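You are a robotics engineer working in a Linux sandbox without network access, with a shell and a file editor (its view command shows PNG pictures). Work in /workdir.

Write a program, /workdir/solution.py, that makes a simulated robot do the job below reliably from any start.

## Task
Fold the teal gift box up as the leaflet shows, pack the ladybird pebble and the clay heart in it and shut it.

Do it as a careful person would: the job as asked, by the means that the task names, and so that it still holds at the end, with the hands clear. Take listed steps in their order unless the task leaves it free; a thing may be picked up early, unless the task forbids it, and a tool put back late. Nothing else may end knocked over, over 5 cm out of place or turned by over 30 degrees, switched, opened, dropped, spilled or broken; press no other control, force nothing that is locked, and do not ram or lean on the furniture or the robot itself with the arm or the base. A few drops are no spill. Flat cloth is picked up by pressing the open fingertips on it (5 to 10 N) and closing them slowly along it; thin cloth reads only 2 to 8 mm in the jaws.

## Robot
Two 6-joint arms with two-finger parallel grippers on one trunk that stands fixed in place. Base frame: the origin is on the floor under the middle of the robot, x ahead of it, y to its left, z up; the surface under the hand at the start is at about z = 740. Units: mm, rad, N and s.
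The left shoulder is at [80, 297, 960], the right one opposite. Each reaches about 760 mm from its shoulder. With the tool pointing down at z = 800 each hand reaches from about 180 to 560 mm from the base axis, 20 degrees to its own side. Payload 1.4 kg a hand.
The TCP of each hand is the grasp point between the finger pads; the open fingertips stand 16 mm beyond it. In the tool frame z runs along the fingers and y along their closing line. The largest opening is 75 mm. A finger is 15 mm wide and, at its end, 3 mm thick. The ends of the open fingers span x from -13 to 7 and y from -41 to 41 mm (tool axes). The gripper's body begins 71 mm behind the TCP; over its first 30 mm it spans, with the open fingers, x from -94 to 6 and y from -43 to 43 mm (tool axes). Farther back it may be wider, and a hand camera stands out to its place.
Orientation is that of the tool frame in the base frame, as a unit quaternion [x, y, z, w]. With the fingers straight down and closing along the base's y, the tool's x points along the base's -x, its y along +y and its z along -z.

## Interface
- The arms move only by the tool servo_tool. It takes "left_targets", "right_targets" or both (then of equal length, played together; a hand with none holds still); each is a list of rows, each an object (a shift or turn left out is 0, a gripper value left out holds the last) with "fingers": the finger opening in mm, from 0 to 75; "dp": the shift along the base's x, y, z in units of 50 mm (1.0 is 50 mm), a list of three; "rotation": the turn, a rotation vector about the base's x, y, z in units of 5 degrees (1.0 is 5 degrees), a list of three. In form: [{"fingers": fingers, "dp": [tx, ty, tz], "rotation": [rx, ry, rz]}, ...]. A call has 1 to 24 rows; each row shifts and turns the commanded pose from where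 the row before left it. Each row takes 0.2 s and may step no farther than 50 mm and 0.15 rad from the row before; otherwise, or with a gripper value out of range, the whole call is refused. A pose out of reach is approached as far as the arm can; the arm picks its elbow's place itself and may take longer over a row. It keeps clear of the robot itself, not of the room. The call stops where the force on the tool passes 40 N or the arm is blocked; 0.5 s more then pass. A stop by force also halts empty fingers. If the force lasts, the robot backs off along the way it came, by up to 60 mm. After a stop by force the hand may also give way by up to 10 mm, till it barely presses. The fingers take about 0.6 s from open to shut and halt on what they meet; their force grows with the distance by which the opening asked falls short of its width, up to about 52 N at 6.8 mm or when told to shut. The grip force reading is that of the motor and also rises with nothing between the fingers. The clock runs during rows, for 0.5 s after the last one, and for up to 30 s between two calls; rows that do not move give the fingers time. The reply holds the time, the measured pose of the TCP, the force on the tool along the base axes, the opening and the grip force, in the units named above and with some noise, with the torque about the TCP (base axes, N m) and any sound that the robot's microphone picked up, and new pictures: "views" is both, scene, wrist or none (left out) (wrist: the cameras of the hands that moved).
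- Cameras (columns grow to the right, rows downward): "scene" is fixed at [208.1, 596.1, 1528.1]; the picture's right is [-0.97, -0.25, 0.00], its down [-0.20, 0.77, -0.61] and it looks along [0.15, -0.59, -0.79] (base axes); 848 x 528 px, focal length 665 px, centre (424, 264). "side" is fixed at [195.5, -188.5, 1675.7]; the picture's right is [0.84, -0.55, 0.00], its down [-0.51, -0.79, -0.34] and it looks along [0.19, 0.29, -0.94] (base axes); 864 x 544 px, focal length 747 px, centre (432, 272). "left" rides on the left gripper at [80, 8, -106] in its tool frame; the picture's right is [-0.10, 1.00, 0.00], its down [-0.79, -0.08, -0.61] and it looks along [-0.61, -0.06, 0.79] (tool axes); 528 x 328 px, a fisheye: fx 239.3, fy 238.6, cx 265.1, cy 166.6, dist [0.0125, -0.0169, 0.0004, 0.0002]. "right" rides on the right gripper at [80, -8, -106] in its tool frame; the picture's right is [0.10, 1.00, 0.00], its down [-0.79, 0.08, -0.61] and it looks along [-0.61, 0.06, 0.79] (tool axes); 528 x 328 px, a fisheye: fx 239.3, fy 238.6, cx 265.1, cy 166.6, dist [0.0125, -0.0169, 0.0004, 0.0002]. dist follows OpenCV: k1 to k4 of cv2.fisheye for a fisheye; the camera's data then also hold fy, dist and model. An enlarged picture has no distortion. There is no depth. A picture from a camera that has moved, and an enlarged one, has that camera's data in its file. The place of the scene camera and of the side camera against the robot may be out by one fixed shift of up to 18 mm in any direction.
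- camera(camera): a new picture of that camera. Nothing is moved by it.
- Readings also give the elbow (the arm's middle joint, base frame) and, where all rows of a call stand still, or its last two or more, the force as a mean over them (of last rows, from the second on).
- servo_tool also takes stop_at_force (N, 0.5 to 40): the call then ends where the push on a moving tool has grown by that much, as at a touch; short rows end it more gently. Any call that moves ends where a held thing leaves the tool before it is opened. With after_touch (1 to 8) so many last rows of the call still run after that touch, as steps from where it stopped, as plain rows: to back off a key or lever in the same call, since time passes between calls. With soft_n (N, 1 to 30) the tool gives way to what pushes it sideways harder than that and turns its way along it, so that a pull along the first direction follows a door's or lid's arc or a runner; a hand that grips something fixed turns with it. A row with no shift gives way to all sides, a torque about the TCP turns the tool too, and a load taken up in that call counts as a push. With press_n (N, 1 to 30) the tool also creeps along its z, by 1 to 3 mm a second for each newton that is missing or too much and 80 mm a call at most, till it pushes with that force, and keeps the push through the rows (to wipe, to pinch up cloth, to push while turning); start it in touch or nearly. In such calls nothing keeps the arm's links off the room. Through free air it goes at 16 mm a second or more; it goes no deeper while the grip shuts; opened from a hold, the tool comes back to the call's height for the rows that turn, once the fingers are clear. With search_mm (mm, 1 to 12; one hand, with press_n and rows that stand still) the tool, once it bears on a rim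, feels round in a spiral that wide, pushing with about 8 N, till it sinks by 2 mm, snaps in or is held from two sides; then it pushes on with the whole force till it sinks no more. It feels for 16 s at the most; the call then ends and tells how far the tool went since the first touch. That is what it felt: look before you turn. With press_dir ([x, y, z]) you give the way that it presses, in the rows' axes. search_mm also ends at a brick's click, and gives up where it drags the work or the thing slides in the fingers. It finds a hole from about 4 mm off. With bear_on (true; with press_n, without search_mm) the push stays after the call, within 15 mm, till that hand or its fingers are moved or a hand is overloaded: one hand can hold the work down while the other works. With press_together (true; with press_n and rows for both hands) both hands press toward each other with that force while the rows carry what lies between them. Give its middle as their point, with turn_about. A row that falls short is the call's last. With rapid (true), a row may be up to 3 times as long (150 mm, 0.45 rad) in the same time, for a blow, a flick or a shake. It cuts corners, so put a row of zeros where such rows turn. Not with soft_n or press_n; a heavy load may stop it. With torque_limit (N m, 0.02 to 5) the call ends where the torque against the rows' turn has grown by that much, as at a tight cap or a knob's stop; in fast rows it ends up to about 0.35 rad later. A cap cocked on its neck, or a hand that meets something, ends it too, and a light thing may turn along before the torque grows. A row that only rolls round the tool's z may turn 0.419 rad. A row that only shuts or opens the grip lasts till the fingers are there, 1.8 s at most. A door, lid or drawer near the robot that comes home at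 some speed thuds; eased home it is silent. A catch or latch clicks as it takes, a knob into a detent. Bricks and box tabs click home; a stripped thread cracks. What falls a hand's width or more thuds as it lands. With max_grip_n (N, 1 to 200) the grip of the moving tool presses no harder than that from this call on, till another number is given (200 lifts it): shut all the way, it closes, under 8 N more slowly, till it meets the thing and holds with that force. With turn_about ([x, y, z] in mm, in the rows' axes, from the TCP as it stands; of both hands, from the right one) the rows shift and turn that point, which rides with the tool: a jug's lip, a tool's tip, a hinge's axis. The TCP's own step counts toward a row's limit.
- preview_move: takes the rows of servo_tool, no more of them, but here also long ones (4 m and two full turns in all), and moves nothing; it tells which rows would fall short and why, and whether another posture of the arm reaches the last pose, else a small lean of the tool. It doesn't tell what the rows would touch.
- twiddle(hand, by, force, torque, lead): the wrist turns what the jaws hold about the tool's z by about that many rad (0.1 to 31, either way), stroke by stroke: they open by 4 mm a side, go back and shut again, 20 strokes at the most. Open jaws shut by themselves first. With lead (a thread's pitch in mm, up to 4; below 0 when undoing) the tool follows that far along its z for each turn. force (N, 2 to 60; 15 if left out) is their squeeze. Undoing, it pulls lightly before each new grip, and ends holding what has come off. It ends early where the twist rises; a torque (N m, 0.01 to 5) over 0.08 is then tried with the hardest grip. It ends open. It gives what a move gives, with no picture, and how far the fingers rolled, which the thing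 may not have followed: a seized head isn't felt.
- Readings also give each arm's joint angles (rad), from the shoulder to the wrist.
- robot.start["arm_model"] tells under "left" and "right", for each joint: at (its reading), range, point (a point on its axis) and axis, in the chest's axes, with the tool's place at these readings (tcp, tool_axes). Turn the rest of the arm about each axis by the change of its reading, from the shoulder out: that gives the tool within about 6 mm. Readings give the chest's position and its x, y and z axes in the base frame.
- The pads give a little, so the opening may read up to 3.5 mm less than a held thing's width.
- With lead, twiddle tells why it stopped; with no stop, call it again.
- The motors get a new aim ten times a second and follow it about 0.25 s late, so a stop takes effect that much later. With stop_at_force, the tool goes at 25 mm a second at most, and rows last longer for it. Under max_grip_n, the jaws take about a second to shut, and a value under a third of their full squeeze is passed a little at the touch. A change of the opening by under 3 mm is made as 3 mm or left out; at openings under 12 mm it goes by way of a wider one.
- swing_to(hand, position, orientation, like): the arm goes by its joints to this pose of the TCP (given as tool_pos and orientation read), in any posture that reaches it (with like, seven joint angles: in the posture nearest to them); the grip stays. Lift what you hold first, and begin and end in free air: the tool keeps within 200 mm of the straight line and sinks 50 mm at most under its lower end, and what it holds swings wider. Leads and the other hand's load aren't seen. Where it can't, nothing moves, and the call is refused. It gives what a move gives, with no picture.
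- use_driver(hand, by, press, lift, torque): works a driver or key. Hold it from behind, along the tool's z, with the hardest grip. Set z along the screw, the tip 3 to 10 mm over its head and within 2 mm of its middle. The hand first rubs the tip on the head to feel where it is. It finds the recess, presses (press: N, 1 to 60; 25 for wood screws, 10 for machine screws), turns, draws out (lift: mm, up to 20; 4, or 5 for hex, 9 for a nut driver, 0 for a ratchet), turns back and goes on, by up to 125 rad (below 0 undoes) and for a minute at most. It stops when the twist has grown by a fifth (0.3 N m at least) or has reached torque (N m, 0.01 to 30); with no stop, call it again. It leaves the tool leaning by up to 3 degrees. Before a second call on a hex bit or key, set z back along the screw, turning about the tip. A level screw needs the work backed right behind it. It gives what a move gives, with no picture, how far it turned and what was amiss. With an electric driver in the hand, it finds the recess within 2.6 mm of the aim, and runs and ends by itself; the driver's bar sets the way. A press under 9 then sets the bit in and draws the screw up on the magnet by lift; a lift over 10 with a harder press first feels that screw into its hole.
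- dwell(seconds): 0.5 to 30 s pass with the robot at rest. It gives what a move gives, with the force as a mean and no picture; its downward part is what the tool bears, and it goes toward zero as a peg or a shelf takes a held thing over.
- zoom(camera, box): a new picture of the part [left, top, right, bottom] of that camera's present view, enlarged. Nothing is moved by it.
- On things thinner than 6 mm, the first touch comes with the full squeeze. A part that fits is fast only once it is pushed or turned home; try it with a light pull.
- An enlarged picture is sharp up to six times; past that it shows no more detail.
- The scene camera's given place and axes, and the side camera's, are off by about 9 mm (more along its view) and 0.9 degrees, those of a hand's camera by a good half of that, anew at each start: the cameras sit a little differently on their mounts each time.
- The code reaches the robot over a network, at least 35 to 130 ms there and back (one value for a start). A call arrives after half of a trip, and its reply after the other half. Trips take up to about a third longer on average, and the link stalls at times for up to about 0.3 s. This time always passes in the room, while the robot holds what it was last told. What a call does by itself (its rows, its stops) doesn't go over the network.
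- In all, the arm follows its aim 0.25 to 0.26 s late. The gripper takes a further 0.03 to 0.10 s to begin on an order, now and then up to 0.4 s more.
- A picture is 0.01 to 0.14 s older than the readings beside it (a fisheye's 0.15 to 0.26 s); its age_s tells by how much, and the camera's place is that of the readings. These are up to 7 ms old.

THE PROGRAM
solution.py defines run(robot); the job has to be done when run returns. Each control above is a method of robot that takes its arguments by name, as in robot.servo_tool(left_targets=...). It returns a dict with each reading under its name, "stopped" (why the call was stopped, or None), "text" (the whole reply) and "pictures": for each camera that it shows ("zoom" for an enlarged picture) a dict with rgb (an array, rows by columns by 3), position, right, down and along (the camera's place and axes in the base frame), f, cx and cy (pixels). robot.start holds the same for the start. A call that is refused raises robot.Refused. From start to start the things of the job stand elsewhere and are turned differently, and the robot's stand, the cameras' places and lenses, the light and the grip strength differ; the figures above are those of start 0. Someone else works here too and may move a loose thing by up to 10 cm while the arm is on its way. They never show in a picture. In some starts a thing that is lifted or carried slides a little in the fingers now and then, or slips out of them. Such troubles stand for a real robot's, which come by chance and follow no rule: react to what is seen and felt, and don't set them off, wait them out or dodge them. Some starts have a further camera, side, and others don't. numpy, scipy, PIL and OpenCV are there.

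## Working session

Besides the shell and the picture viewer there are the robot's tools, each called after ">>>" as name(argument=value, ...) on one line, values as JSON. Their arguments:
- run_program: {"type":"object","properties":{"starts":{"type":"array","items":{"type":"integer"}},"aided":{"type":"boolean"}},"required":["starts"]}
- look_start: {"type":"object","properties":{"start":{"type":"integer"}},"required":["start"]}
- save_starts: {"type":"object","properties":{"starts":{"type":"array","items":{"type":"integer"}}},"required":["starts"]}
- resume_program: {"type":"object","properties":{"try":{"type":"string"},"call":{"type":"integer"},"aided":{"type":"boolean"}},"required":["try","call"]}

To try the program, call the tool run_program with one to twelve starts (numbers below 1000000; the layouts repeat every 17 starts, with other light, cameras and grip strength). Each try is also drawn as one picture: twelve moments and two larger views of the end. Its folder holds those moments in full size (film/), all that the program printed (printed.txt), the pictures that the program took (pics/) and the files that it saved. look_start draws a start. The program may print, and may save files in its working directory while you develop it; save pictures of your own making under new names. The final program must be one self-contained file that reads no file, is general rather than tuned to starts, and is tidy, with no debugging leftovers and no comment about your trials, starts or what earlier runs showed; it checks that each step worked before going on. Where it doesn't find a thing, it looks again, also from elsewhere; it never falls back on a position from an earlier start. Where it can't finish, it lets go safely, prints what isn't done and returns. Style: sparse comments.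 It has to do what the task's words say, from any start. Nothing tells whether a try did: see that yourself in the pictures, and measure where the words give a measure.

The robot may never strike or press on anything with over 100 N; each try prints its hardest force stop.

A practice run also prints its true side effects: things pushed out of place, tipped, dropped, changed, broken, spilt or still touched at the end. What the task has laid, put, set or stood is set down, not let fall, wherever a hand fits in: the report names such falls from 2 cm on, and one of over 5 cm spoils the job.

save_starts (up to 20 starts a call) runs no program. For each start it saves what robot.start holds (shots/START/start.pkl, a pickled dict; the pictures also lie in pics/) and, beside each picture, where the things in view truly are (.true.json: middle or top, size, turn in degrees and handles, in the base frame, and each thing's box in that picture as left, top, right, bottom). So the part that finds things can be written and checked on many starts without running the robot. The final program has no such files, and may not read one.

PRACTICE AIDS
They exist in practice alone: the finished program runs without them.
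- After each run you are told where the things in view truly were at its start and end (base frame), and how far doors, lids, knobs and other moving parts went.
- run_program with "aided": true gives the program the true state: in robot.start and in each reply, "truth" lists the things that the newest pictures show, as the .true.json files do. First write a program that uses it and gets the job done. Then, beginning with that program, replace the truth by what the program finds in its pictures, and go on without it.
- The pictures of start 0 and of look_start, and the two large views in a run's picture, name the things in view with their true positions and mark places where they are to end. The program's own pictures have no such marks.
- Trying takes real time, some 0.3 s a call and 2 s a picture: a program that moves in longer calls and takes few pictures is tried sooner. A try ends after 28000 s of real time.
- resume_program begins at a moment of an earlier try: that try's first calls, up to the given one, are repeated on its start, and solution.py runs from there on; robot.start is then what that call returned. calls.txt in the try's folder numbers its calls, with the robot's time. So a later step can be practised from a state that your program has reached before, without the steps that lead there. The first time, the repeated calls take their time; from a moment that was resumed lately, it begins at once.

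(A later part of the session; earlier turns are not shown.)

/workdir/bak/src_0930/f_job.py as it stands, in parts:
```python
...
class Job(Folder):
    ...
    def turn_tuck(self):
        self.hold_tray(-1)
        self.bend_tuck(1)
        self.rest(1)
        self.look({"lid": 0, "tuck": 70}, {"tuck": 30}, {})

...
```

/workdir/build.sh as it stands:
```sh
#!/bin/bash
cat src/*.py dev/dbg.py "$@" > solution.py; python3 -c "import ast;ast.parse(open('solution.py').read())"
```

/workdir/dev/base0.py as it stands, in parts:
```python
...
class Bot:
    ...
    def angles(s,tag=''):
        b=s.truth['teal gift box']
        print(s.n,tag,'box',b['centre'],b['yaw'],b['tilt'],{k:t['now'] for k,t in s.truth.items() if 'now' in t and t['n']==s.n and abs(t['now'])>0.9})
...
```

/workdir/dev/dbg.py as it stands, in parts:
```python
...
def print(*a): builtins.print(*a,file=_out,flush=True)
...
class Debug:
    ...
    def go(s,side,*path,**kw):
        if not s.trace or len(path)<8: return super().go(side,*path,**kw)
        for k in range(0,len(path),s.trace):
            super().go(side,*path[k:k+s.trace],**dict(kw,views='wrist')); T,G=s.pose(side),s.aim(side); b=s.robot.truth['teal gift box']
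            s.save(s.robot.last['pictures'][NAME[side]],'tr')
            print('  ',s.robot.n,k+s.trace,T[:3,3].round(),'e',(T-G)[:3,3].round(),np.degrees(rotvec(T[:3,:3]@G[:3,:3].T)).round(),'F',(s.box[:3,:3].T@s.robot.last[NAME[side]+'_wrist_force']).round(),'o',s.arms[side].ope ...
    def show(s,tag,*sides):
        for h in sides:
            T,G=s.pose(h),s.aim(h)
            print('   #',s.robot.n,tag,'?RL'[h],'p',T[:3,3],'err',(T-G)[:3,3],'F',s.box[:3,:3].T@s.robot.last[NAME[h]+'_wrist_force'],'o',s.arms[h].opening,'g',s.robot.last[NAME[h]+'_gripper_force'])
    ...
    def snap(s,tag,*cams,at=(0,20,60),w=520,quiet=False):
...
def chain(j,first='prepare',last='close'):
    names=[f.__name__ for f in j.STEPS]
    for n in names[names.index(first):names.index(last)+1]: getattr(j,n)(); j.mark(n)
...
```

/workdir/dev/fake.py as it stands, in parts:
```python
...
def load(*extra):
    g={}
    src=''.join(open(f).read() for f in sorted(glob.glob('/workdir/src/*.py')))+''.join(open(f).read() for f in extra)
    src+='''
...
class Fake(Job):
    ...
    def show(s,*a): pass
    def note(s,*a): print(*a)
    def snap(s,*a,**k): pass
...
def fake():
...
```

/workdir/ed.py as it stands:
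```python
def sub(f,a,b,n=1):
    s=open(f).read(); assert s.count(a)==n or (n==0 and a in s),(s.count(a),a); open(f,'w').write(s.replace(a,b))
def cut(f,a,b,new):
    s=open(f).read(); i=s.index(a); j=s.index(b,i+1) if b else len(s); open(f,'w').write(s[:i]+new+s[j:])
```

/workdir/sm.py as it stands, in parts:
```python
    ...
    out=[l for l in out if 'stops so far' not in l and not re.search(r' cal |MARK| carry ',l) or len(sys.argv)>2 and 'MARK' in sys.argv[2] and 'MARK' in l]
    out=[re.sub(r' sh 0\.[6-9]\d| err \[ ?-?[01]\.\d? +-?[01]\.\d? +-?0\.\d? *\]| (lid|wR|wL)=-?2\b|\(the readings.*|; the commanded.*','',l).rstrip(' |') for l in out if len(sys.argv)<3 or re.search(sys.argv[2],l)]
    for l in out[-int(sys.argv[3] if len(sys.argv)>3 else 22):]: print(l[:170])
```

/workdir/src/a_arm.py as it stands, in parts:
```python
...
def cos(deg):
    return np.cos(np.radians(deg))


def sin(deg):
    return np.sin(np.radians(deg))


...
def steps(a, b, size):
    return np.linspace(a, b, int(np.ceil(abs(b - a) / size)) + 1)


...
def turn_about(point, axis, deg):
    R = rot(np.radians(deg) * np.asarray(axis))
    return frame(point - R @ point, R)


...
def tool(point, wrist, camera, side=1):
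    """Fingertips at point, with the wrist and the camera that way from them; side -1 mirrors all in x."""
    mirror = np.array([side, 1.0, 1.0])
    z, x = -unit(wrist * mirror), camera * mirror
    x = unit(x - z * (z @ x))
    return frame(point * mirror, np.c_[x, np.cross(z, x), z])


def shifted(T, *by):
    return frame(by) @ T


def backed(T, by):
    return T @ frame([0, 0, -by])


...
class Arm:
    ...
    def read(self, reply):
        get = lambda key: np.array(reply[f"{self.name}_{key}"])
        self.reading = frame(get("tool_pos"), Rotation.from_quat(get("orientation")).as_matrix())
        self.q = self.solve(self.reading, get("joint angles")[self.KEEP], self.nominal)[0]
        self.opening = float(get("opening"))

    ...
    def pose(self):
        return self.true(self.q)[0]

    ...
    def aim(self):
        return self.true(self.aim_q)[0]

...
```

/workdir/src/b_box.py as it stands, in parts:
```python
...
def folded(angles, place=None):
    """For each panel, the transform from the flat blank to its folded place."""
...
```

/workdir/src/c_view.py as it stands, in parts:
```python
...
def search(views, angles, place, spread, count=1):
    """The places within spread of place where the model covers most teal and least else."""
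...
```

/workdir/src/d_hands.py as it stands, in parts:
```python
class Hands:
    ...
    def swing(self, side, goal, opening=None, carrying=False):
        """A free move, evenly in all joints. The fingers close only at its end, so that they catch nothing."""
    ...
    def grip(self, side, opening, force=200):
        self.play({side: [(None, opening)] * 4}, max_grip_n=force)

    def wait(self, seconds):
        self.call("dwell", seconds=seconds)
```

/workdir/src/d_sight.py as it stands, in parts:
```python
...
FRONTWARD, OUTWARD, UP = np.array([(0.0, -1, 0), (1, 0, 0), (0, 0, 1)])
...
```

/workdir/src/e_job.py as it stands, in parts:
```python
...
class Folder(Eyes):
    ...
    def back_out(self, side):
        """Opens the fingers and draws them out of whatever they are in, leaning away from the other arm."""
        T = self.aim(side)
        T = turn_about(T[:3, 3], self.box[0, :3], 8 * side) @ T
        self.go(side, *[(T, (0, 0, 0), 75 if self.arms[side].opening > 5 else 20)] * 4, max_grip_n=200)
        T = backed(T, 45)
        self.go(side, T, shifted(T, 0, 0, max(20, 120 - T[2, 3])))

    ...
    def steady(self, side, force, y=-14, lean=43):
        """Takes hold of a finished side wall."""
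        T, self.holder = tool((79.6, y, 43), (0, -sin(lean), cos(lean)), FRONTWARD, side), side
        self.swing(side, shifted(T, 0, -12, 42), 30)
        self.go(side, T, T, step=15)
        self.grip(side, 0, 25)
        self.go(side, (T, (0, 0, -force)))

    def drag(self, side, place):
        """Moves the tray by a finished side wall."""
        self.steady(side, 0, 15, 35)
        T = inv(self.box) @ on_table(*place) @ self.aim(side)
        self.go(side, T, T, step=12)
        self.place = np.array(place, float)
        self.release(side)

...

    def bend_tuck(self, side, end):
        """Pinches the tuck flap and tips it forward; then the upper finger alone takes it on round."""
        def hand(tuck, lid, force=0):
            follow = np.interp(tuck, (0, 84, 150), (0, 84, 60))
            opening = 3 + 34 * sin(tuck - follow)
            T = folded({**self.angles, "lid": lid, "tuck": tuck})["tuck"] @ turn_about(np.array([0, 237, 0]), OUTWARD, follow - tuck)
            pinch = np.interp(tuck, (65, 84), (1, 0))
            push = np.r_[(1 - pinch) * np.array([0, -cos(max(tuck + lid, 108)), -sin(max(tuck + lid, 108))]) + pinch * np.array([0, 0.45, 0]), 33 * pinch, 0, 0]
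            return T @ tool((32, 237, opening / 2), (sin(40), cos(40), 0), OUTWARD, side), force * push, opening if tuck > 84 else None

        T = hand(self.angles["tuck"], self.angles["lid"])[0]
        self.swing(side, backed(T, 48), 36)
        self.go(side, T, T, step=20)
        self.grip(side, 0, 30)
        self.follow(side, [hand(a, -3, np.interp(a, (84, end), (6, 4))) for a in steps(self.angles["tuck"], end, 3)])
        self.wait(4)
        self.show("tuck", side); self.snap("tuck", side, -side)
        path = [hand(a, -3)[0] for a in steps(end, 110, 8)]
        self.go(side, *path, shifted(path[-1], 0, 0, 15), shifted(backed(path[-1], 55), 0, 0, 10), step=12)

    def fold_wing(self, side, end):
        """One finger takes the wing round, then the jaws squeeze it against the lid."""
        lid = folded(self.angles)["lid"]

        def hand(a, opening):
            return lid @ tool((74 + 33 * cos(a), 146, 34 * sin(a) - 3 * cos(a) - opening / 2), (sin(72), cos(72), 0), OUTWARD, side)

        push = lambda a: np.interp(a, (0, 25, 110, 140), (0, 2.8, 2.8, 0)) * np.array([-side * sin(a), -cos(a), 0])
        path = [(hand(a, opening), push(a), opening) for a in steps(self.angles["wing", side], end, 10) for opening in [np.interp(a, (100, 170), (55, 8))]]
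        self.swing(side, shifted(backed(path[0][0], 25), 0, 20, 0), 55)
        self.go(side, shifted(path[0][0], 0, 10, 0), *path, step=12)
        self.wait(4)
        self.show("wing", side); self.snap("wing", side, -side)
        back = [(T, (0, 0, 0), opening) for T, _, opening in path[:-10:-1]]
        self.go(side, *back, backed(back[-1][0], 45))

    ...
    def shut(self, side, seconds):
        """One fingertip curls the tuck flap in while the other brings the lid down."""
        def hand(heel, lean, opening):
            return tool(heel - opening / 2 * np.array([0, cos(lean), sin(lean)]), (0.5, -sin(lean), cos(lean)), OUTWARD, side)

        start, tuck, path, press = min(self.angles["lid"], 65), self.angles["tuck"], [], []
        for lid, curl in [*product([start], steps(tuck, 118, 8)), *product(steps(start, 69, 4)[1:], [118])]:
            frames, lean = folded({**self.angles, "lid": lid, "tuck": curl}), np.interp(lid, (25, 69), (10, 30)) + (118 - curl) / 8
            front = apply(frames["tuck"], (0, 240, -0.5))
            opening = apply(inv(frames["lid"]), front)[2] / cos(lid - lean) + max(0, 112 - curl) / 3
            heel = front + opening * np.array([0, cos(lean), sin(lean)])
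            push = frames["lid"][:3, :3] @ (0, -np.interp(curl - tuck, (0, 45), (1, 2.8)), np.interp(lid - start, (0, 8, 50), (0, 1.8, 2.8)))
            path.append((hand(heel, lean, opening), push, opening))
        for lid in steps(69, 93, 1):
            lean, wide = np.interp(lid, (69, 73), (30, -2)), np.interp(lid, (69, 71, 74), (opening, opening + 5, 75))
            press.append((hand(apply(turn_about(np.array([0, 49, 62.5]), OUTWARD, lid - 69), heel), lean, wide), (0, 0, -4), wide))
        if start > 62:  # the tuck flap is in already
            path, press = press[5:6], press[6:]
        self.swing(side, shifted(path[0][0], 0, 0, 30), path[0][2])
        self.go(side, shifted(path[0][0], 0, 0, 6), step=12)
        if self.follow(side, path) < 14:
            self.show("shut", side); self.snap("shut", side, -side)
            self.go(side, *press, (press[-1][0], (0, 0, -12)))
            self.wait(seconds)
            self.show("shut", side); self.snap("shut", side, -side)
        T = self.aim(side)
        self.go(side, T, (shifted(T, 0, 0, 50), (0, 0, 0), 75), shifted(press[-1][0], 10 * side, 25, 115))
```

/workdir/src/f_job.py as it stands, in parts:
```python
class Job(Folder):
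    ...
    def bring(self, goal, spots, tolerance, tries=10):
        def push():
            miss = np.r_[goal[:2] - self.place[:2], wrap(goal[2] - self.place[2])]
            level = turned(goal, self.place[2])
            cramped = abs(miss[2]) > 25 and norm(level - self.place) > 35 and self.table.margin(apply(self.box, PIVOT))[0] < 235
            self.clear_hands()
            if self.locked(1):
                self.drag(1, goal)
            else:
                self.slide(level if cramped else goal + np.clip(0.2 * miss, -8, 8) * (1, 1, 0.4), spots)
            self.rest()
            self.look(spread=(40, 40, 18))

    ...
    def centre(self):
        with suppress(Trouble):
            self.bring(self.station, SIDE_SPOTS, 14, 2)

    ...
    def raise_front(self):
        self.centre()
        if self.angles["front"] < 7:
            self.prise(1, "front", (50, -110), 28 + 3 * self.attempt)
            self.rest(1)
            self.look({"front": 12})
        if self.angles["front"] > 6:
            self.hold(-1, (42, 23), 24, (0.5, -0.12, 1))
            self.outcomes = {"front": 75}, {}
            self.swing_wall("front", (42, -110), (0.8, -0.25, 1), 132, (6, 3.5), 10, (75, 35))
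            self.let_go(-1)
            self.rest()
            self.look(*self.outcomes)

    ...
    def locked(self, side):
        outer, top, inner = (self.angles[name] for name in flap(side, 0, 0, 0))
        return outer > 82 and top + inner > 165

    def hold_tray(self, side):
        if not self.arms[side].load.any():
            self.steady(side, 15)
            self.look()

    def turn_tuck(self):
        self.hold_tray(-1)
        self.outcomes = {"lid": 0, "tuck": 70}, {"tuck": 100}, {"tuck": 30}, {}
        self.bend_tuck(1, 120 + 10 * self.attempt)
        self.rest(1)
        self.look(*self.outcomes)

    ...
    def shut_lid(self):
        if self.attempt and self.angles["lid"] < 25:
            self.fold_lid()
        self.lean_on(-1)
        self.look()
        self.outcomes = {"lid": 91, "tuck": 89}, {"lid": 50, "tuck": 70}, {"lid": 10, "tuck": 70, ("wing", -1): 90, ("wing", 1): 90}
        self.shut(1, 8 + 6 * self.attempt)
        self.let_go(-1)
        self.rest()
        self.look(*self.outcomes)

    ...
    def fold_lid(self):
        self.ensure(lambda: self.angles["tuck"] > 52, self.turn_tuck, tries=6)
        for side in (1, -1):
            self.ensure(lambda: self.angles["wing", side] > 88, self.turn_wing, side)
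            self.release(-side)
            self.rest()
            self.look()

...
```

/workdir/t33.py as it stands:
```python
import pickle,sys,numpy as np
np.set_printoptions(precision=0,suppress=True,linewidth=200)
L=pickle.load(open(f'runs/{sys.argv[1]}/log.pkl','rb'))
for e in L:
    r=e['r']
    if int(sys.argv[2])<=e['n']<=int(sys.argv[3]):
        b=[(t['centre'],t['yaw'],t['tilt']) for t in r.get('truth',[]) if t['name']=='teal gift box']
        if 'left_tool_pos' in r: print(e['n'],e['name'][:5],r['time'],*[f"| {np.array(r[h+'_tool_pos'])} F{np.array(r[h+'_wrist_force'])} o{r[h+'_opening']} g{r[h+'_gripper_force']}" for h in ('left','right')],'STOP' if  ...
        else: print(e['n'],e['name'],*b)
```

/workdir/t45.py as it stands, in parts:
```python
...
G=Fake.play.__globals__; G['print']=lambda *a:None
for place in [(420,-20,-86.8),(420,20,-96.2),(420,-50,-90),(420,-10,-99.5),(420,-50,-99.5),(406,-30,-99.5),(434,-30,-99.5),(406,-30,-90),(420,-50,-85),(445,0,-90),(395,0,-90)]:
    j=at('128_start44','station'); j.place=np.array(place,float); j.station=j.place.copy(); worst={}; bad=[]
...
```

```bash
cd /workdir && cat > t46.py <<'E'
import pickle,glob,sys,re
for d in sorted(sum([glob.glob(f'runs/{a}_start*') for a in sys.argv[1:]],[])):
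    try: L=pickle.load(open(d+'/log.pkl','rb'))
    except Exception: continue
    S=[]
    for e in L:
        T={t['name'].replace('teal gift box ',''):t for t in e['r'].get('truth',[])}
        if 'lid' in T and 'tuck flap' in T: S.append((T['lid']['now'],T['tuck flap']['now']))
    k=next((i for i,s in enumerate(S) if s[0]>40 and s[1]>40),None)
    if k is None: continue
    m=re.search(r'# \d+ shut R p (\[.*?\]) err (\[.*?\]).* o ([\d.]+)',open(d+'/out.txt').read())
    print(d[5:],'rest %.0f/%.0f'%S[k-1],'mid %.0f/%.0f'%S[k],'end %.1f/%.0f'%S[-1],m and m[1])
E
python3 t46.py 11[2-5] 128 131
```

```text
128_start46 rest 36/130 mid 50/127 end 91.5/88 [ -0.  -17.3  76.2]
128_start47 rest 37/129 mid 48/130 end 91.5/88 [  0.6 -16.2  76. ]
128_start48 rest 37/129 mid 49/127 end 91.5/88 [ -0.5 -15.7  74.9]
128_start50 rest 37/130 mid 48/131 end 91.5/88 [ -1.1 -15.4  76.9]
128_start51 rest 38/128 mid 54/124 end 91.5/88 [  1.4 -20.8  71.9]
128_start52 rest 31/130 mid 44/127 end 91.5/88 [ -1.5 -16.1  75.7]
128_start53 rest 40/126 mid 52/126 end 91.5/88 [  0.3 -17.1  73.8]
131_start49 rest 39/132 mid 52/128 end 91.4/88 [ -1.6 -17.1  74.7]
131_start54 rest 28/127 mid 41/126 end 91.5/88 [ -0.6 -17.5  75.7]
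131_start55 rest 35/127 mid 52/121 end 79.9/98 [  1.8 -22.2  67. ]
131_start56 rest 37/129 mid 48/130 end 91.5/88 [ -0.2 -14.   76.5]
131_start57 rest 37/127 mid 54/120 end 80.1/98 [  2.4 -20.8  67.7]
131_start58 rest 30/127 mid 44/125 end 91.5/88 [  1.  -17.9  72.8]
131_start59 rest 39/129 mid 50/130 end 90.6/89 [  0.3 -12.5  76.1]
131_start60 rest 35/132 mid 43/129 end 91.5/88 [ -0.9 -16.3  73.3]
131_start61 rest 27/130 mid 41/133 end 91.3/88 [ -0.  -15.1  77.1]
```

```bash
cd /workdir && grep -B2 -E ">>.*stopped" runs/131_start61/out.txt | grep -v "^--" | sed -E 's/\(the readings.*//; s/the force on the tool passed its limit//' | cut -c1-140; python3 t33.py 131_start61 737 738 | cut -c1-200
```

```text
137 push [455.1 -45.3  89.8]  | err [ 0.3 -0.2  0.1]  sh 0.94  
149 push [ 425.3   -7.  -227.9]  | err [0.1 0.4 0.2]  sh 0.90  
  >> 155 stopped in row 12 (right hand):  at 40 N 
255 raise_walls [352.1 -38.2 -91.5]  | err [0.3 0.3 0. ]  sh 0.89  
MARK back 255 t=438 cpu=19
  >> 261 stopped in row 7 (left hand):  at 40 N 
   # 458 roll R p [72.7 33.7 23.8] err [-1.3  1.7  5.8] F [ 3.9 -4.7  4.3] o 26.4 g 2.7
460   roll [431.0, -24.0, 741.0] -92.0 0 beL=95 feR=90 oR=90 tR=19 iR=137
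  >> 461 stopped in row 2 (right hand): the held thing left the tool; the commanded pose is now the measured one
  >> 463 stopped in row 1 (right hand): the held thing left the tool; the commanded pose is now the measured one
  >> 464 stopped in row 21 (right hand):  at 58 N 
   # 472 latch R p [78.9 33.3 13.9] err [0.3 1.3 0.9] F [ 1.7 -2.2 10. ] o 11.9 g 0.1
473   latch [434.0, -23.0, 741.0] -91.0 0 front=80 back=79 feL=100 beL=96 feR=90 oR=90 tR=62 iR=116
  >> 474 stopped in row 23 (right hand):  at 40 N 
   # 488 latch R p [78.2 25.2 -0.8] err [ -3.5  -6.8 -13.8] F [ 3.4 -2.8 31.5] o 12.8 g 4.6
489   latch [436.0, -20.0, 741.0] -90.0 0 front=80 back=80 feL=100 feR=90 oR=90 tR=79 iR=102
  >> 491 stopped in row 5 (right hand): the held thing left the tool; the commanded pose is now the measured one
   # 517 roll L p [-70.8  35.2  25.4] err [3.2 3.2 7.4] F [-2.9 -3.4  3.3] o 29.0 g 0.7
519   roll [434.0, -16.0, 741.0] -89.0 0 feL=90 beL=90 oL=90 tL=17 iL=138 tR=83 iR=98
  >> 520 stopped in row 2 (left hand): the held thing left the tool; the commanded pose is now the measured one
  >> 522 stopped in row 17 (left hand): the held thing left the tool; the commanded pose is now the measured one
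   # 734 shut R p [ -0.  -15.1  77.1] err [4.  7.9 8.7] F [ 1.  -0.7  5.3] o 43.5 g 2.0
736   shut [436.0, -19.0, 741.0] -89.0 0 lid=57 tuck=129 tL=94 iL=86
  >> 738 stopped in row 7 (right hand):  at 40 N 
737 servo 1307.6 | [423.  76. 813.] F[-0.  4. 18.] o13.0 g5.2 | [404. -18. 828.] F[ 0. -2.  5.] o75.1 g0.0  ([436.0, -19.0, 741.0], -89.0, 0)
738 servo 1309.7 | [425.  74. 820.] F[0. 0. 1.] o11.9 g0.0 | [408. -16. 824.] F[-0.  0.  1.] o75.1 g0.2 STOP ([437.0, -23.0, 741.0], -88.0, 0)
```

```bash
cd /workdir && python3 - <<'E'
from ed import *
cut('src/e_job.py','    def bend_tuck','    def fold_wing','''    def bend_tuck(self, side, end=102):
        """Pinches the tuck flap and tips it forward; the upper finger takes it a little farther. Bent much more, it wouldn't hold the lid."""
        def hand(tuck, force=0):
            follow = np.interp(tuck, (0, 84, 150), (0, 84, 60))
            opening = 3 + 34 * sin(tuck - follow)
            T = folded({**self.angles, "lid": -3, "tuck": tuck})["tuck"] @ turn_about(np.array([0, 246, 0]), OUTWARD, follow - tuck)
            pinch = np.interp(tuck, (65, 84), (1, 0))
            push = np.array([0, 0.3 + 0.15 * pinch, pinch - 1, 33 * pinch, 0, 0])
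            return T @ tool((32, 246, opening / 2), (sin(40), cos(40), 0), OUTWARD, side), force * push, opening if tuck > 84 else None

        T = hand(min(self.angles["tuck"], 80))[0]
        self.swing(side, backed(T, 48), 36)
        self.go(side, T, T, step=20)
        self.grip(side, 0, 30)
        self.follow(side, [hand(a, 6) for a in steps(self.angles["tuck"], 84, 3)])
        self.show("tuck0", side); self.snap("tuck0", side)
        self.go(side, *[hand(a, 4) for a in steps(90, end, 4)])
        for force in steps(4, 10, 0.7):
            self.go(side, *[hand(end, force)] * 2)
            self.show("tuck1", side); self.snap("tuck1", side)
            if (self.pose(side) - self.aim(side))[2, 3] < 4:
                break
        self.wait(3)
        self.show("tuck", side); self.snap("tuck", side)
        T = hand(end)[0]
        self.go(side, T, (shifted(T, 0, 0, 15), (0, 0, 0), 25), shifted(backed(T, 55), 0, 0, 10), step=12)

''')
sub('src/e_job.py','hand(min(self.angles["tuck"], 80))','hand(self.angles["tuck"])')
sub('src/f_job.py','self.bend_tuck(1, 120 + 10 * self.attempt)','self.bend_tuck(1)')
sub('src/e_job.py','''        for lid, curl in [*product([start], steps(tuck, 118, 8)), *product(steps(start, 69, 4)[1:], [118])]:
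            frames, lean = folded({**self.angles, "lid": lid, "tuck": curl}), np.interp(lid, (25, 69), (10, 30)) + (118 - curl) / 8''','''        for lid, curl in [*product([start], steps(tuck, 112, 8)), *product(steps(start, 69, 4)[1:], [112])]:
            frames = folded({**self.angles, "lid": lid, "tuck": curl + np.interp(lid, (55, 69), (0, 5))})
            lean = np.interp(lid, (25, 69), (10, 30)) + (112 - curl) / 7''')
sub('src/e_job.py','max(0, 112 - curl) / 3','max(0, 108 - curl) / 2.8')
E
cat > dev/x4.py <<'E'
def main(j): chain(j,'fold_lid')
E
grep "MARK pack" runs/131_start{55,60,54,57}/out.txt; ./build.sh runs/131_start55/mark_pack_items.txt dev/x4.py
```

```text
runs/131_start55/out.txt:MARK pack_items 490 t=877 cpu=37
runs/131_start60/out.txt:MARK pack_items 522 t=946 cpu=38
runs/131_start54/out.txt:MARK pack_items 467 t=854 cpu=35
runs/131_start57/out.txt:MARK pack_items 462 t=832 cpu=34
```

>>> resume_program(try="131_start55", call=490, aided=true)

```text
start 55: the program ran to its end; ended at 935 s after 57 calls; force stops 0; side effects: none; picture: runs/132_start55/film.png
truly, at the start (base frame, mm): teal gift box middle [445.0, -62.0, 741.0], turned 13.0 degrees; ladybird pebble middle [404.0, 245.0, 751.0], turned 39.0 degrees; teal gift box inside top [445.0, -58.0, 743.0], turned 13.0 degrees; clay heart middle [579.0, -266.0, 748.0], turned -120.0 degrees; white one-by-four window frame middle [372.0, -493.0, 761.0], turned 93.0 degrees; teal gift box left lid wing middle [319.0, 70.0, 741.0], turned to 0.0 degrees (shut 90.0, open 0.0); black one-by-two brick middle [368.0, -574.0, 752.0], turned -88.0 degrees; teal gift box lid middle [410.0, 92.0, 741.0], turned to -0.0 degrees (shut 90.0, open 0.0); teal gift box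 left back ear middle [329.0, -8.0, 741.0], turned to 0.0 degrees (shut 90.0, open 0.0); teal gift box tuck flap middle [394.0, 164.0, 741.0], turned to -0.0 degrees (shut 90.0, open 0.0); teal gift box back wall middle [428.0, 16.0, 741.0], turned to -0.0 degrees (shut 90.0, open 0.0); orange three-by-eight building plate middle [449.0, -525.0, 745.0], turned 89.0 degrees; teal gift box left outer wall middle [334.0, -87.0, 741.0], turned to -0.0 degrees (shut 90.0, open 0.0); teal gift box right lid wing middle [502.0, 112.0, 741.0], turned to 0.0 degrees (shut 90.0, open 0.0); teal gift box left wall top middle [301.0, -95.0, 741.0], turned to -0.0 degrees (shut 90.0, open 0.0); teal gift box left inner wall middle [269.0, -102.0, 741.0], turned to -0.0 degrees (shut 90.0, open 0.0)
truly, at the end (base frame, mm): teal gift box middle [386.0, 3.0, 741.0], turned -66.0 degrees; ladybird pebble middle [364.0, 20.0, 754.0], turned 33.0 degrees; teal gift box inside top [390.0, 5.0, 743.0], turned -66.0 degrees; clay heart middle [385.0, -30.0, 751.0], turned -17.0 degrees; teal gift box left lid wing middle [394.0, 110.0, 850.0], turned to -0.9 degrees (shut 90.0, open 0.0); teal gift box right wall top middle [419.0, -70.0, 802.0], turned to 91.8 degrees (shut 90.0, open 0.0); teal gift box left wall top middle [353.0, 76.0, 803.0], turned to 85.6 degrees (shut 90.0, open 0.0); teal gift box right front ear middle [393.0, -82.0, 771.0], turned to 89.4 degrees (shut 90.0, open 0.0); teal gift box right lid wing middle [471.0, -62.0, 850.0], turned to 0.9 degrees (shut 90.0, open 0.0); teal gift box left back ear middle [378.0, 87.0, 771.0], turned to 89.4 degrees (shut 90.0, open 0.0); teal gift box right outer wall middle [420.0, -73.0, 772.0], turned to 89.5 degrees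 (shut 90.0, open 0.0); teal gift box left outer wall middle [352.0, 79.0, 772.0], turned to 89.5 degrees (shut 90.0, open 0.0); teal gift box right inner wall middle [417.0, -67.0, 773.0], turned to 87.5 degrees (shut 90.0, open 0.0); teal gift box left inner wall middle [354.0, 73.0, 773.0], turned to 93.7 degrees (shut 90.0, open 0.0); teal gift box right back ear middle [444.0, -59.0, 771.0], turned to 89.4 degrees (shut 90.0, open 0.0); teal gift box left front ear middle [327.0, 64.0, 771.0], turned to 89.4 degrees (shut 90.0, open 0.0)
truly, parts that move: teal gift box left lid wing turns from 90 (shut) to 0 (open) degrees: 0 at the start, -0.9 to 0 on the way, -0.9 at the end; teal gift box lid turns from 90 (shut) to 0 (open) degrees: -0 at the start, -1.4 to 7.9 on the way, -1.3 at the end; teal gift box left back ear turns from 90 (shut) to 0 (open) degrees: 0 at the start, -0.9 to 166.4 on the way, 89.4 at the end; teal gift box tuck flap turns from 90 (shut) to 0 (open) degrees: -0 at the start, -1 to -0 on the way, -1 at the end; teal gift box back wall turns from 90 (shut) to 0 (open) degrees: -0 at the start, -0 to 93 on the way, 89.5 at the end; teal gift box left outer wall turns from 90 (shut) to 0 (open) degrees: -0 at the start, -0.8 to 90.5 on the way, 89.5 at the end; teal gift box right lid wing turns from 90 (shut) to 0 (open) degrees: 0 at the start, 0 to 4.1 on the way, 0.9 at the end; teal gift box left wall top turns from 90 (shut) to 0 (open) degrees: -0 at the start, -0.4 to 92.4 on the way, 85.6 at the end
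```

```bash
cd /workdir && cat > tk.sh <<'E'
d=$(ls -dt runs/*/ | head -1); echo $d; grep -E "tuck[01 ]|shut|rouble|ROUBLE|Error" $d/out.txt | sed -E 's/ (feL|beL|oL|tL|iL|feR|beR|oR|tR|iR)=-?[0-9]+//g; s/\[[0-9.]*, [^]]*\] ?//; s/ F \[.*//; s/ +/ /g' | cut -c1-90
E
sh tk.sh
```

```text
runs/132_start55/
trouble: the right arm can't reach [493. -62. 975.]
trouble: the right arm can't reach [489. -53. 975.]
trouble: the left arm can't reach [336. 59. 825.]
trouble: the left arm can't reach [336. 59. 825.]
trouble: the left arm can't reach [336. 59. 825.]
trouble: the left arm can't reach [336. 59. 825.]
TROUBLE the left arm can't reach [336. 59. 825.]
```

```bash
cd /workdir && python3 t33.py 132_start55 495 522 | grep -v zoom | sed -E 's/\| \[[^|]*\| /&/; s/ +/ /g' | cut -d'|' -f1,2 | cut -c1-70; grep -E "recover|hold_tray|>>" runs/132_start55/out.txt | cut -c1-80 | head
```

```text
495 dwell 886.7 | [390. 91. 787.] F[-1. 0. 17.] o9.1 g27.9 
498 camera ([419.0, 5.0, 741.0], -85.0, 0)
500 servo 888.4 | [390. 91. 787.] F[-1. 0. 16.] o9.1 g28.4 
501 servo 890.6 | [392. 91. 784.] F[ 1. -1. -1.] o74.9 g0.0 
502 servo 892.0 | [362. 92. 862.] F[ 1. 1. -4.] o74.9 g0.2 
503 servo 894.6 | [373. 251. 904.] F[-4. -1. -1.] o0.0 g40.7 
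504 dwell 895.6 | [373. 251. 904.] F[-4. -2. -0.] o0.0 g40.7 
508 servo 901.1 | [355. 75. 832.] F[0. 0. 1.] o30.0 g0.0 
509 servo 902.5 | [367. 79. 792.] F[-0. -1. 1.] o30.0 g0.0 
510 servo 904.9 | [367. 79. 791.] F[-1. -1. 2.] o9.1 g26.9 
511 servo 906.2 | [364. 79. 790.] F[-0. 1. 19.] o9.1 g27.4 
512 dwell 907.3 | [364. 80. 790.] F[-2. 1. 18.] o9.1 g27.6 
516 servo 908.9 | [364. 80. 790.] F[-1. 0. 18.] o9.1 g27.6 
517 servo 911.1 | [366. 80. 787.] F[ 0. -1. -0.] o75.0 g0.1 
518 servo 912.5 | [339. 75. 864.] F[ 1. -2. -2.] o75.0 g0.1 
519 servo 915.5 | [373. 252. 902.] F[-3. -0. -0.] o0.0 g44.1 
520 dwell 916.6 | [374. 252. 902.] F[-3. -2. -0.] o0.0 g43.6 
499 hold_tray [422.9  -3.4 -85.8] tL=90 tR=92 iR=87 | err [ 1.8 -0.1 -0.3] lid=2
507 recover [409.7  -7.7 -75.9] tR=92 iR=87 | err [ 1.1  1.1 -0.1] feL=2 feR=-2 
515 hold_tray [409.8  -7.6 -75.9] feL=90 feR=89 tR=92 iR=87 | err [ 1.5 -0.1 -0.
523 recover [390.2  -4.7 -66.4] feL=89 tL=86 iL=94 feR=89 tR=92 iR=88 | err [ 1.
529 recover [390.2  -4.7 -66.4] feL=89 tL=86 iL=94 feR=89 tR=92 iR=88 | err [ 0.
535 recover [390.2  -4.7 -66.4] feL=89 tL=86 iL=94 feR=89 tR=92 iR=88 | err [ 0.
541 recover [390.2  -4.7 -66.4] feL=89 beL=89 tL=86 iL=94 feR=89 tR=92 iR=88 | e
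547 recover [390.2  -4.7 -66.4] feL=89 beL=89 tL=86 iL=94 feR=89 tR=92 iR=88 | e
```

```bash
cd /workdir && python3 - <<'E'
from ed import *
sub('src/e_job.py','''        T = backed(T, 45)
''','''        T = shifted(backed(T, 45), 0, 0, 18)
''')
sub('src/e_job.py','self.swing(side, backed(T, 48), 36)','self.swing(side, backed(T, 38), 36)')
sub('src/e_job.py','''        self.steady(side, 0, 15, 35)
''','''        self.steady(side, 0, *(15, 35) if self.angles["tuck"] < 20 else ())
''')
sub('src/f_job.py','self.drag(1, goal)','self.drag(-1 if self.locked(-1) and miss[2] > 8 else 1, goal)')
sub('src/f_job.py','''            self.steady(side, 15)
''','''            self.centre()
            self.steady(side, 15)
''')
sub('src/f_job.py','''            self.fold_lid()
''','''            self.centre()
            self.fold_lid()
''')
sub('dev/fake.py',"    def note(s,*a): print(*a)","    def note(s,*a): pass")
sub('t45.py',"[(420,-20,-86.8),(420,20,-96.2),(420,-50,-90),(420,-10,-99.5),(420,-50,-99.5),(406,-30,-99.5),(434,-30,-99.5),(406,-30,-90),(420,-50,-85),(445,0,-90),(395,0,-90)]","[(420,-20,-85),(420,20,-95),(420,-50,-88),(420,-10,-98),(434,0,-85),(434,-30,-88),(406,0,-85),(406,0,-95),(434,0,-95)]")
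E
python3 t45.py
```

```text
(420, -20, -85) [] {'let_goL': (0, 5, 0), 'braceL': (1, 5, 0), 'bend_tuckR': (3, 3, 0)}
(420, 20, -95) [] {}
(420, -50, -88) [] {'let_goL': (0, 5, 0), 'braceL': (0, 5, 0)}
(420, -10, -98) [] {'fold_wingL': (4, 3, 0)}
(434, 0, -85) ["bend_tuck:right arm can't re"] {'let_goL': (4, 5, 0)}
(434, -30, -88) [] {'let_goL': (3, 5, 0), 'braceL': (4, 5, 0), 'bend_tuckR': (4, 3, 0)}
(406, 0, -85) [] {'let_goL': (3, 5, 0), 'braceL': (4, 5, 0)}
(406, 0, -95) [] {}
(434, 0, -95) [] {}
```

```bash
cd /workdir && python3 - <<'E'
from ed import *
sub('src/e_job.py','''        T = hand(self.angles["tuck"])[0]
''','''        path = [hand(a, 6) for a in steps(max(self.angles["tuck"], 7), 84, 3)]
        T = path[0][0]
''')
sub('src/e_job.py','''[hand(a, 6) for a in steps(self.angles["tuck"], 84, 3)])''','path)')
sub('t45.py',"(420,20,-95),(420,-50,-88),(420,-10,-98),(434,0,-85),(434,-30,-88),(406,0,-85),(406,0,-95),(434,0,-95)]","(434,0,-85),(436,-30,-88),(402,0,-85)]")
E
python3 t45.py; ./build.sh runs/131_start55/mark_pack_items.txt dev/x4.py
```

```text
(420, -20, -85) [] {'let_goL': (0, 5, 0), 'braceL': (1, 5, 0)}
(434, 0, -85) [] {'let_goL': (4, 5, 0)}
(436, -30, -88) [] {'let_goL': (3, 5, 0), 'braceL': (4, 5, 0)}
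(402, 0, -85) [] {'let_goL': (3, 5, 0), 'braceL': (4, 5, 0)}
```

>>> resume_program(try="131_start55", call=490, aided=true)

```text
start 55: the program ran to its end; ended at 1135 s after 241 calls; force stops 0; side effects: gift box left side is still touched; gift box left inner is still touched; picture: runs/133_start55/film.png
truly, at the start (base frame, mm): teal gift box middle [445.0, -62.0, 741.0], turned 13.0 degrees; ladybird pebble middle [404.0, 245.0, 751.0], turned 39.0 degrees; teal gift box inside top [445.0, -58.0, 743.0], turned 13.0 degrees; clay heart middle [579.0, -266.0, 748.0], turned -120.0 degrees; white one-by-four window frame middle [372.0, -493.0, 761.0], turned 93.0 degrees; teal gift box left lid wing middle [319.0, 70.0, 741.0], turned to 0.0 degrees (shut 90.0, open 0.0); black one-by-two brick middle [368.0, -574.0, 752.0], turned -88.0 degrees; teal gift box lid middle [410.0, 92.0, 741.0], turned to -0.0 degrees (shut 90.0, open 0.0); teal gift box left back ear middle [329.0, -8.0, 741.0], turned to 0.0 degrees (shut 90.0, open 0.0); teal gift box tuck flap middle [394.0, 164.0, 741.0], turned to -0.0 degrees (shut 90.0, open 0.0); teal gift box back wall middle [428.0, 16.0, 741.0], turned to -0.0 degrees (shut 90.0, open 0.0); orange three-by-eight building plate middle [449.0, -525.0, 745.0], turned 89.0 degrees; teal gift box left outer wall middle [334.0, -87.0, 741.0], turned to -0.0 degrees (shut 90.0, open 0.0); teal gift box right lid wing middle [502.0, 112.0, 741.0], turned to 0.0 degrees (shut 90.0, open 0.0); teal gift box left wall top middle [301.0, -95.0, 741.0], turned to -0.0 degrees (shut 90.0, open 0.0); teal gift box left inner wall middle [269.0, -102.0, 741.0], turned to -0.0 degrees (shut 90.0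, open 0.0)
truly, at the end (base frame, mm): teal gift box middle [419.0, 5.0, 741.0], turned -85.0 degrees; ladybird pebble middle [418.0, 29.0, 754.0], turned 12.0 degrees; teal gift box inside top [423.0, 6.0, 743.0], turned -85.0 degrees; clay heart middle [423.0, -25.0, 751.0], turned -34.0 degrees; teal gift box left front ear middle [385.0, 83.0, 770.0], turned to 89.4 degrees (shut 90.0, open 0.0); teal gift box left wall top middle [412.0, 85.0, 802.0], turned to 94.5 degrees (shut 90.0, open 0.0); teal gift box left inner wall middle [413.0, 82.0, 772.0], turned to 85.9 degrees (shut 90.0, open 0.0); teal gift box left outer wall middle [412.0, 88.0, 772.0], turned to 89.6 degrees (shut 90.0, open 0.0); teal gift box front wall middle [371.0, 1.0, 772.0], turned to 90.4 degrees (shut 90.0, open 0.0); teal gift box left lid wing middle [458.0, 103.0, 850.0], turned to 0.0 degrees (shut 90.0, open 0.0); teal gift box back wall middle [468.0, 9.0, 772.0], turned to 90.6 degrees (shut 90.0, open 0.0); teal gift box lid middle [466.0, 9.0, 850.0], turned to 0.6 degrees (shut 90.0, open 0.0); teal gift box tuck flap middle [444.0, 7.0, 914.0], turned to 51.3 degrees (shut 90.0, open 0.0); teal gift box right inner wall middle [426.0, -71.0, 773.0], turned to 87.3 degrees (shut 90.0, open 0.0); teal gift box right wall top middle [426.0, -75.0, 802.0], turned to 92.1 degrees (shut 90.0, open 0.0); teal gift box right outer wall middle [426.0, -78.0, 772.0], turned to 89.6 degrees (shut 90.0, open 0.0)
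truly, parts that move: teal gift box left lid wing turns from 90 (shut) to 0 (open) degrees: 0 at the start, 0 to 0 on the way, 0 at the end; teal gift box lid turns from 90 (shut) to 0 (open) degrees: -0 at the start, -4.2 to 0.6 on the way, 0.6 at the end; teal gift box left back ear turns from 90 (shut) to 0 (open) degrees: 0 at the start, 0 to 89.5 on the way, 89.4 at the end; teal gift box tuck flap turns from 90 (shut) to 0 (open) degrees: -0 at the start, -0 to 87.8 on the way, 51.3 at the end; teal gift box back wall turns from 90 (shut) to 0 (open) degrees: -0 at the start, -0 to 90.7 on the way, 90.6 at the end; teal gift box left outer wall turns from 90 (shut) to 0 (open) degrees: -0 at the start, -0 to 90.4 on the way, 89.6 at the end; teal gift box right lid wing turns from 90 (shut) to 0 (open) degrees: 0 at the start, 0 to 1 on the way, 0.9 at the end; teal gift box left wall top turns from 90 (shut) to 0 (open) degrees: -0 at the start, -0 to 94.5 on the way, 94.5 at the end
```

```bash
cd /workdir && sh tk.sh
```

```text
runs/133_start55/
 # 511 tuck0 R p [ 33.4 14.9 159.7] err [ 6.2 2. -0.1]
512 tuck0 -85.0 0 lid=-2 tuck=85
 # 514 tuck1 R p [ 34.7 18.5 152.3] err [2.7 5. 8. ]
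515 tuck1 -85.0 0 lid=-2 tuck=87
 # 516 tuck1 R p [ 35.1 18.4 151.6] err [3.1 4.8 7.3]
517 tuck1 -85.0 0 lid=-2 tuck=87
 # 518 tuck1 R p [ 34.9 18.2 151.3] err [2.9 4.6 7. ]
519 tuck1 -85.0 0 lid=-2 tuck=88
 # 520 tuck1 R p [ 34.7 18.2 150.9] err [2.7 4.6 6.7]
521 tuck1 -85.0 0 lid=-2 tuck=88
 # 522 tuck1 R p [ 35.1 18.2 150.6] err [3.1 4.7 6.4]
523 tuck1 -85.0 0 lid=-2 tuck=88
 # 524 tuck1 R p [ 35.2 18.3 150. ] err [3.2 4.8 5.7]
525 tuck1 -85.0 0 lid=-2 tuck=88
 # 526 tuck1 R p [ 35.2 18.3 149.3] err [3.2 4.7 5. ]
527 tuck1 -85.0 0 lid=-2 tuck=88
 # 528 tuck1 R p [ 35.3 18.2 148.6] err [3.3 4.6 4.4]
529 tuck1 -85.0 0 lid=-2 tuck=88
 # 530 tuck1 R p [ 35.5 18.2 147.8] err [3.5 4.6 3.5]
531 tuck1 -85.0 0 lid=-3 tuck=88
 # 532 tuck R p [ 35.6 18.3 147.8] err [3.6 4.7 3.6]
533 tuck -85.0 0 lid=-3 tuck=88
540 turn_tuck [423.5 -2.5 -85.6] back=91 tuck=51 | err [ 2.1 0.2 -0.3] sh 0.93 
 # 548 tuck0 R p [ 32.2 13. 161.5] err [ 1.7 0.5 -2.9]
549 tuck0 -85.0 0 tuck=82
 # 551 tuck1 R p [ 32.6 14. 154.4] err [ 0.6 4.1 11.1]
552 tuck1 -85.0 0 tuck=81
 # 553 tuck1 R p [ 32.6 14.4 153.9] err [ 0.6 4.5 10.6]
554 tuck1 -85.0 0 lid=-2 tuck=82
 # 555 tuck1 R p [ 33. 14.4 153.5] err [ 1. 4.5 10.2]
556 tuck1 -85.0 0 lid=-2 tuck=82
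 # 557 tuck1 R p [ 33.1 14.6 153. ] err [1.1 4.6 9.7]
558 tuck1 -85.0 0 lid=-2 tuck=82
 # 559 tuck1 R p [ 32.9 15.1 151.9] err [0.9 5.1 8.6]
560 tuck1 -85.0 0 lid=-2 tuck=84
 # 561 tuck1 R p [ 33.4 15.3 151.3] err [1.4 5.4 8. ]
562 tuck1 -85.0 0 lid=-2 tuck=84
 # 563 tuck1 R p [ 33.2 15.5 150. ] err [1.2 5.6 6.7]
564 tuck1 -85.0 0 lid=-2 tuck=85
 # 565 tuck1 R p [ 33.3 15.4 149.2] err [1.3 5.5 5.9]
566 tuck1 -85.0 0 lid=-2 tuck=85
 # 567 tuck1 R p [ 33.5 16.1 148.3] err [1.5 6.1 5. ]
568 tuck1 -85.0 0 lid=-3 tuck=87
 # 569 tuck1 R p [ 33.7 15.3 147.5] err [1.7 5.4 4.2]
570 tuck1 -85.0 0 lid=-3 tuck=87
 # 571 tuck R p [ 33.7 15.2 147.5] err [1.7 5.3 4.2]
572 tuck -85.0 0 lid=-3 tuck=87
579 turn_tuck [423.4 -2.5 -85.7] | err [ 2. 0.1 -0.2] sh 0.95 
 # 586 tuck0 R p [ 32.2 11.9 161.2] err [ 2.4 0.6 -1.5]
587 tuck0 -85.0 0 lid=-2 tuck=82
 # 589 tuck1 R p [ 34. 13.3 154.4] err [ 2. 4.1 11.3]
590 tuck1 -85.0 0 tuck=81
 # 591 tuck1 R p [ 33.2 13.4 153.8] err [ 1.2 4.2 10.7]
592 tuck1 -85.0 0 tuck=82
 # 593 tuck1 R p [ 33.1 13.2 153.3] err [ 1.1 4. 10.2]
594 tuck1 -85.0 0 lid=-2 tuck=82
 # 595 tuck1 R p [ 34. 13.6 152.6] err [2. 4.3 9.5]
596 tuck1 -85.0 0 lid=-2 tuck=82
 # 597 tuck1 R p [ 34. 14.6 151.9] err [2. 5.3 8.8]
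598 tuck1 -85.0 0 lid=-2 tuck=84
 # 599 tuck1 R p [ 34.1 14.7 150.5] err [2.1 5.5 7.4]
600 tuck1 -85.0 0 lid=-2 tuck=85
 # 601 tuck1 R p [ 34.1 14.7 149.6] err [2.1 5.5 6.5]
602 tuck1 -85.0 0 lid=-2 tuck=85
 # 603 tuck1 R p [ 34.5 14.9 148.8] err [2.5 5.6 5.7]
604 tuck1 -85.0 0 lid=-2 tuck=85
 # 605 tuck1 R p [ 34.7 14.9 148.3] err [2.7 5.6 5.1]
606 tuck1 -85.0 0 lid=-2 tuck=85
 # 607 tuck1 R p [ 34.6 14.9 147.7] err [2.6 5.6 4.6]
608 tuck1 -85.0 0 lid=-2 tuck=86
 # 609 tuck R p [ 34.6 14.9 147.7] err [2.6 5.6 4.6]
610 tuck -85.0 0 lid=-2 tuck=86
617 turn_tuck [423.4 -2.8 -85.8] | err [ 1.9 0.5 -0.1] sh 0.95 
 # 624 tuck0 R p [ 32.9 12. 161.3] err [ 4.4 1.4 -1.5]
625 tuck0 -85.0 0 tuck=82
 # 627 tuck1 R p [ 34.5 12.9 154.5] err [ 2.5 3.9 11.4]
628 tuck1 -85.0 0 tuck=81
 # 629 tuck1 R p [ 34.7 12.8 154.1] err [ 2.7 3.8 11. ]
630 tuck1 -85.0 0 tuck=81
 # 631 tuck1 R p [ 34.5 13. 153.5] err [ 2.5 4. 10.5]
632 tuck1 -85.0 0 tuck=81
 # 633 tuck1 R p [ 34.9 13.1 153.1] err [ 2.9 4.1 10.1]
634 tuck1 -85.0 0 tuck=81
 # 635 tuck1 R p [ 34.8 13.2 152.7] err [2.8 4.2 9.6]
636 tuck1 -85.0 0 tuck=82
 # 637 tuck1 R p [ 34.1 12.6 151.1] err [2.1 3.6 8. ]
638 tuck1 -85.0 0 lid=-2 tuck=82
 # 639 tuck1 R p [ 35. 13.9 150.4] err [3. 4.9 7.3]
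640 tuck1 -85.0 0 lid=-2 tuck=84
 # 641 tuck1 R p [ 35.1 14.2 149.4] err [3.1 5.2 6.4]
642 tuck1 -85.0 0 lid=-2 tuck=84
 # 643 tuck1 R p [ 35.5 14.9 148.2] err [3.5 5.9 5.1]
644 tuck1 -85.0 0 back=89 lid=-2 tuck=86
 # 645 tuck1 R p [ 35.7 14.5 147.7] err [3.7 5.5 4.7]
646 tuck1 -85.0 0 back=89 lid=-2 tuck=86
 # 647 tuck R p [ 35.7 14.5 147.7] err [3.7 5.5 4.7]
648 tuck -85.0 0 back=89 lid=-2 tuck=86
655 turn_tuck [423.4 -2.8 -85.9] | err [ 2. 0.2 -0.2] sh 0.95 
 # 662 tuck0 R p [ 31.6 10.3 161.4] err [ 0.9 -0.2 1.4]
663 tuck0 -85.0 0 tuck=82
 # 665 tuck1 R p [ 32.6 12. 154.2] err [ 0.6 3.1 11.2]
666 tuck1 -85.0 0 tuck=82
 # 667 tuck1 R p [ 32.9 12. 153.7] err [ 0.9 3.1 10.7]
668 tuck1 -85.0 0 tuck=82
 # 669 tuck1 R p [ 33.1 12.1 153.2] err [ 1.1 3.2 10.2]
670 tuck1 -85.0 0 tuck=82
 # 671 tuck1 R p [ 33.1 11.9 152.8] err [1.1 3. 9.8]
672 tuck1 -85.0 0 tuck=82
 # 673 tuck1 R p [ 33.2 12.3 152.1] err [1.2 3.4 9.1]
674 tuck1 -85.0 0 lid=-2 tuck=83
 # 675 tuck1 R p [ 33.3 12.2 151.4] err [1.3 3.3 8.4]
676 tuck1 -85.0 0 lid=-2 tuck=83
 # 677 tuck1 R p [ 33.7 12.4 150.5] err [1.7 3.5 7.5]
678 tuck1 -85.0 0 lid=-2 tuck=83
 # 679 tuck1 R p [ 33.6 12.8 149.6] err [1.6 3.9 6.6]
680 tuck1 -85.0 0 back=89 lid=-2 tuck=84
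 # 681 tuck1 R p [ 33.5 12.8 148.7] err [1.5 3.9 5.7]
682 tuck1 -85.0 0 back=89 lid=-2 tuck=85
 # 683 tuck1 R p [ 33.7 13.5 147.7] err [1.7 4.6 4.7]
684 tuck1 -85.0 0 back=89 lid=-3 tuck=87
 # 685 tuck R p [ 33.7 13.5 147.7] err [1.7 4.6 4.7]
686 tuck -85.0 0 back=89 lid=-3 tuck=87
693 turn_tuck [423.5 -2.8 -85.8] | err [ 1.9 0.4 -0.2] sh 0.95 
 # 700 tuck0 R p [ 32.1 11.5 161.8] err [ 2.1 -0.3 -1.1]
701 tuck0 -85.0 0 tuck=80
 # 703 tuck1 R p [ 33.5 12.5 155.1] err [ 1.5 3.7 12.1]
704 tuck1 -85.0 0 tuck=79
 # 705 tuck1 R p [ 32.6 11.8 154.7] err [ 0.6 2.9 11.7]
706 tuck1 -85.0 0 tuck=79
 # 707 tuck1 R p [ 33.6 12.2 154.2] err [ 1.6 3.3 11.2]
708 tuck1 -85.0 0 tuck=79
 # 709 tuck1 R p [ 33.6 12.1 153.9] err [ 1.6 3.3 10.9]
710 tuck1 -85.0 0 tuck=79
 # 711 tuck1 R p [ 33.4 12. 153.4] err [ 1.4 3.1 10.4]
712 tuck1 -85.0 0 tuck=79
 # 713 tuck1 R p [ 33.9 12.7 152.2] err [1.9 3.8 9.2]
714 tuck1 -85.0 0 tuck=80
 # 715 tuck1 R p [ 34.1 12.7 151.6] err [2.1 3.9 8.6]
716 tuck1 -85.0 0 tuck=80
 # 717 tuck1 R p [ 34.2 12.8 150.7] err [2.2 3.9 7.7]
718 tuck1 -85.0 0 tuck=80
 # 719 tuck1 R p [ 34.2 13.1 151.1] err [2.2 4.2 8.1]
720 tuck1 -85.0 0 tuck=80
 # 721 tuck1 R p [ 34. 13.3 150.6] err [2. 4.5 7.6]
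722 tuck1 -85.0 0 tuck=81
 # 723 tuck R p [ 34.5 13.5 149.9] err [2.5 4.6 6.9]
724 tuck -85.0 0 tuck=81
731 turn_tuck [423.5 -2.9 -85.9] | err [ 2.1 0.4 -0.1] sh 0.95 
TROUBLE it didn't work out
```

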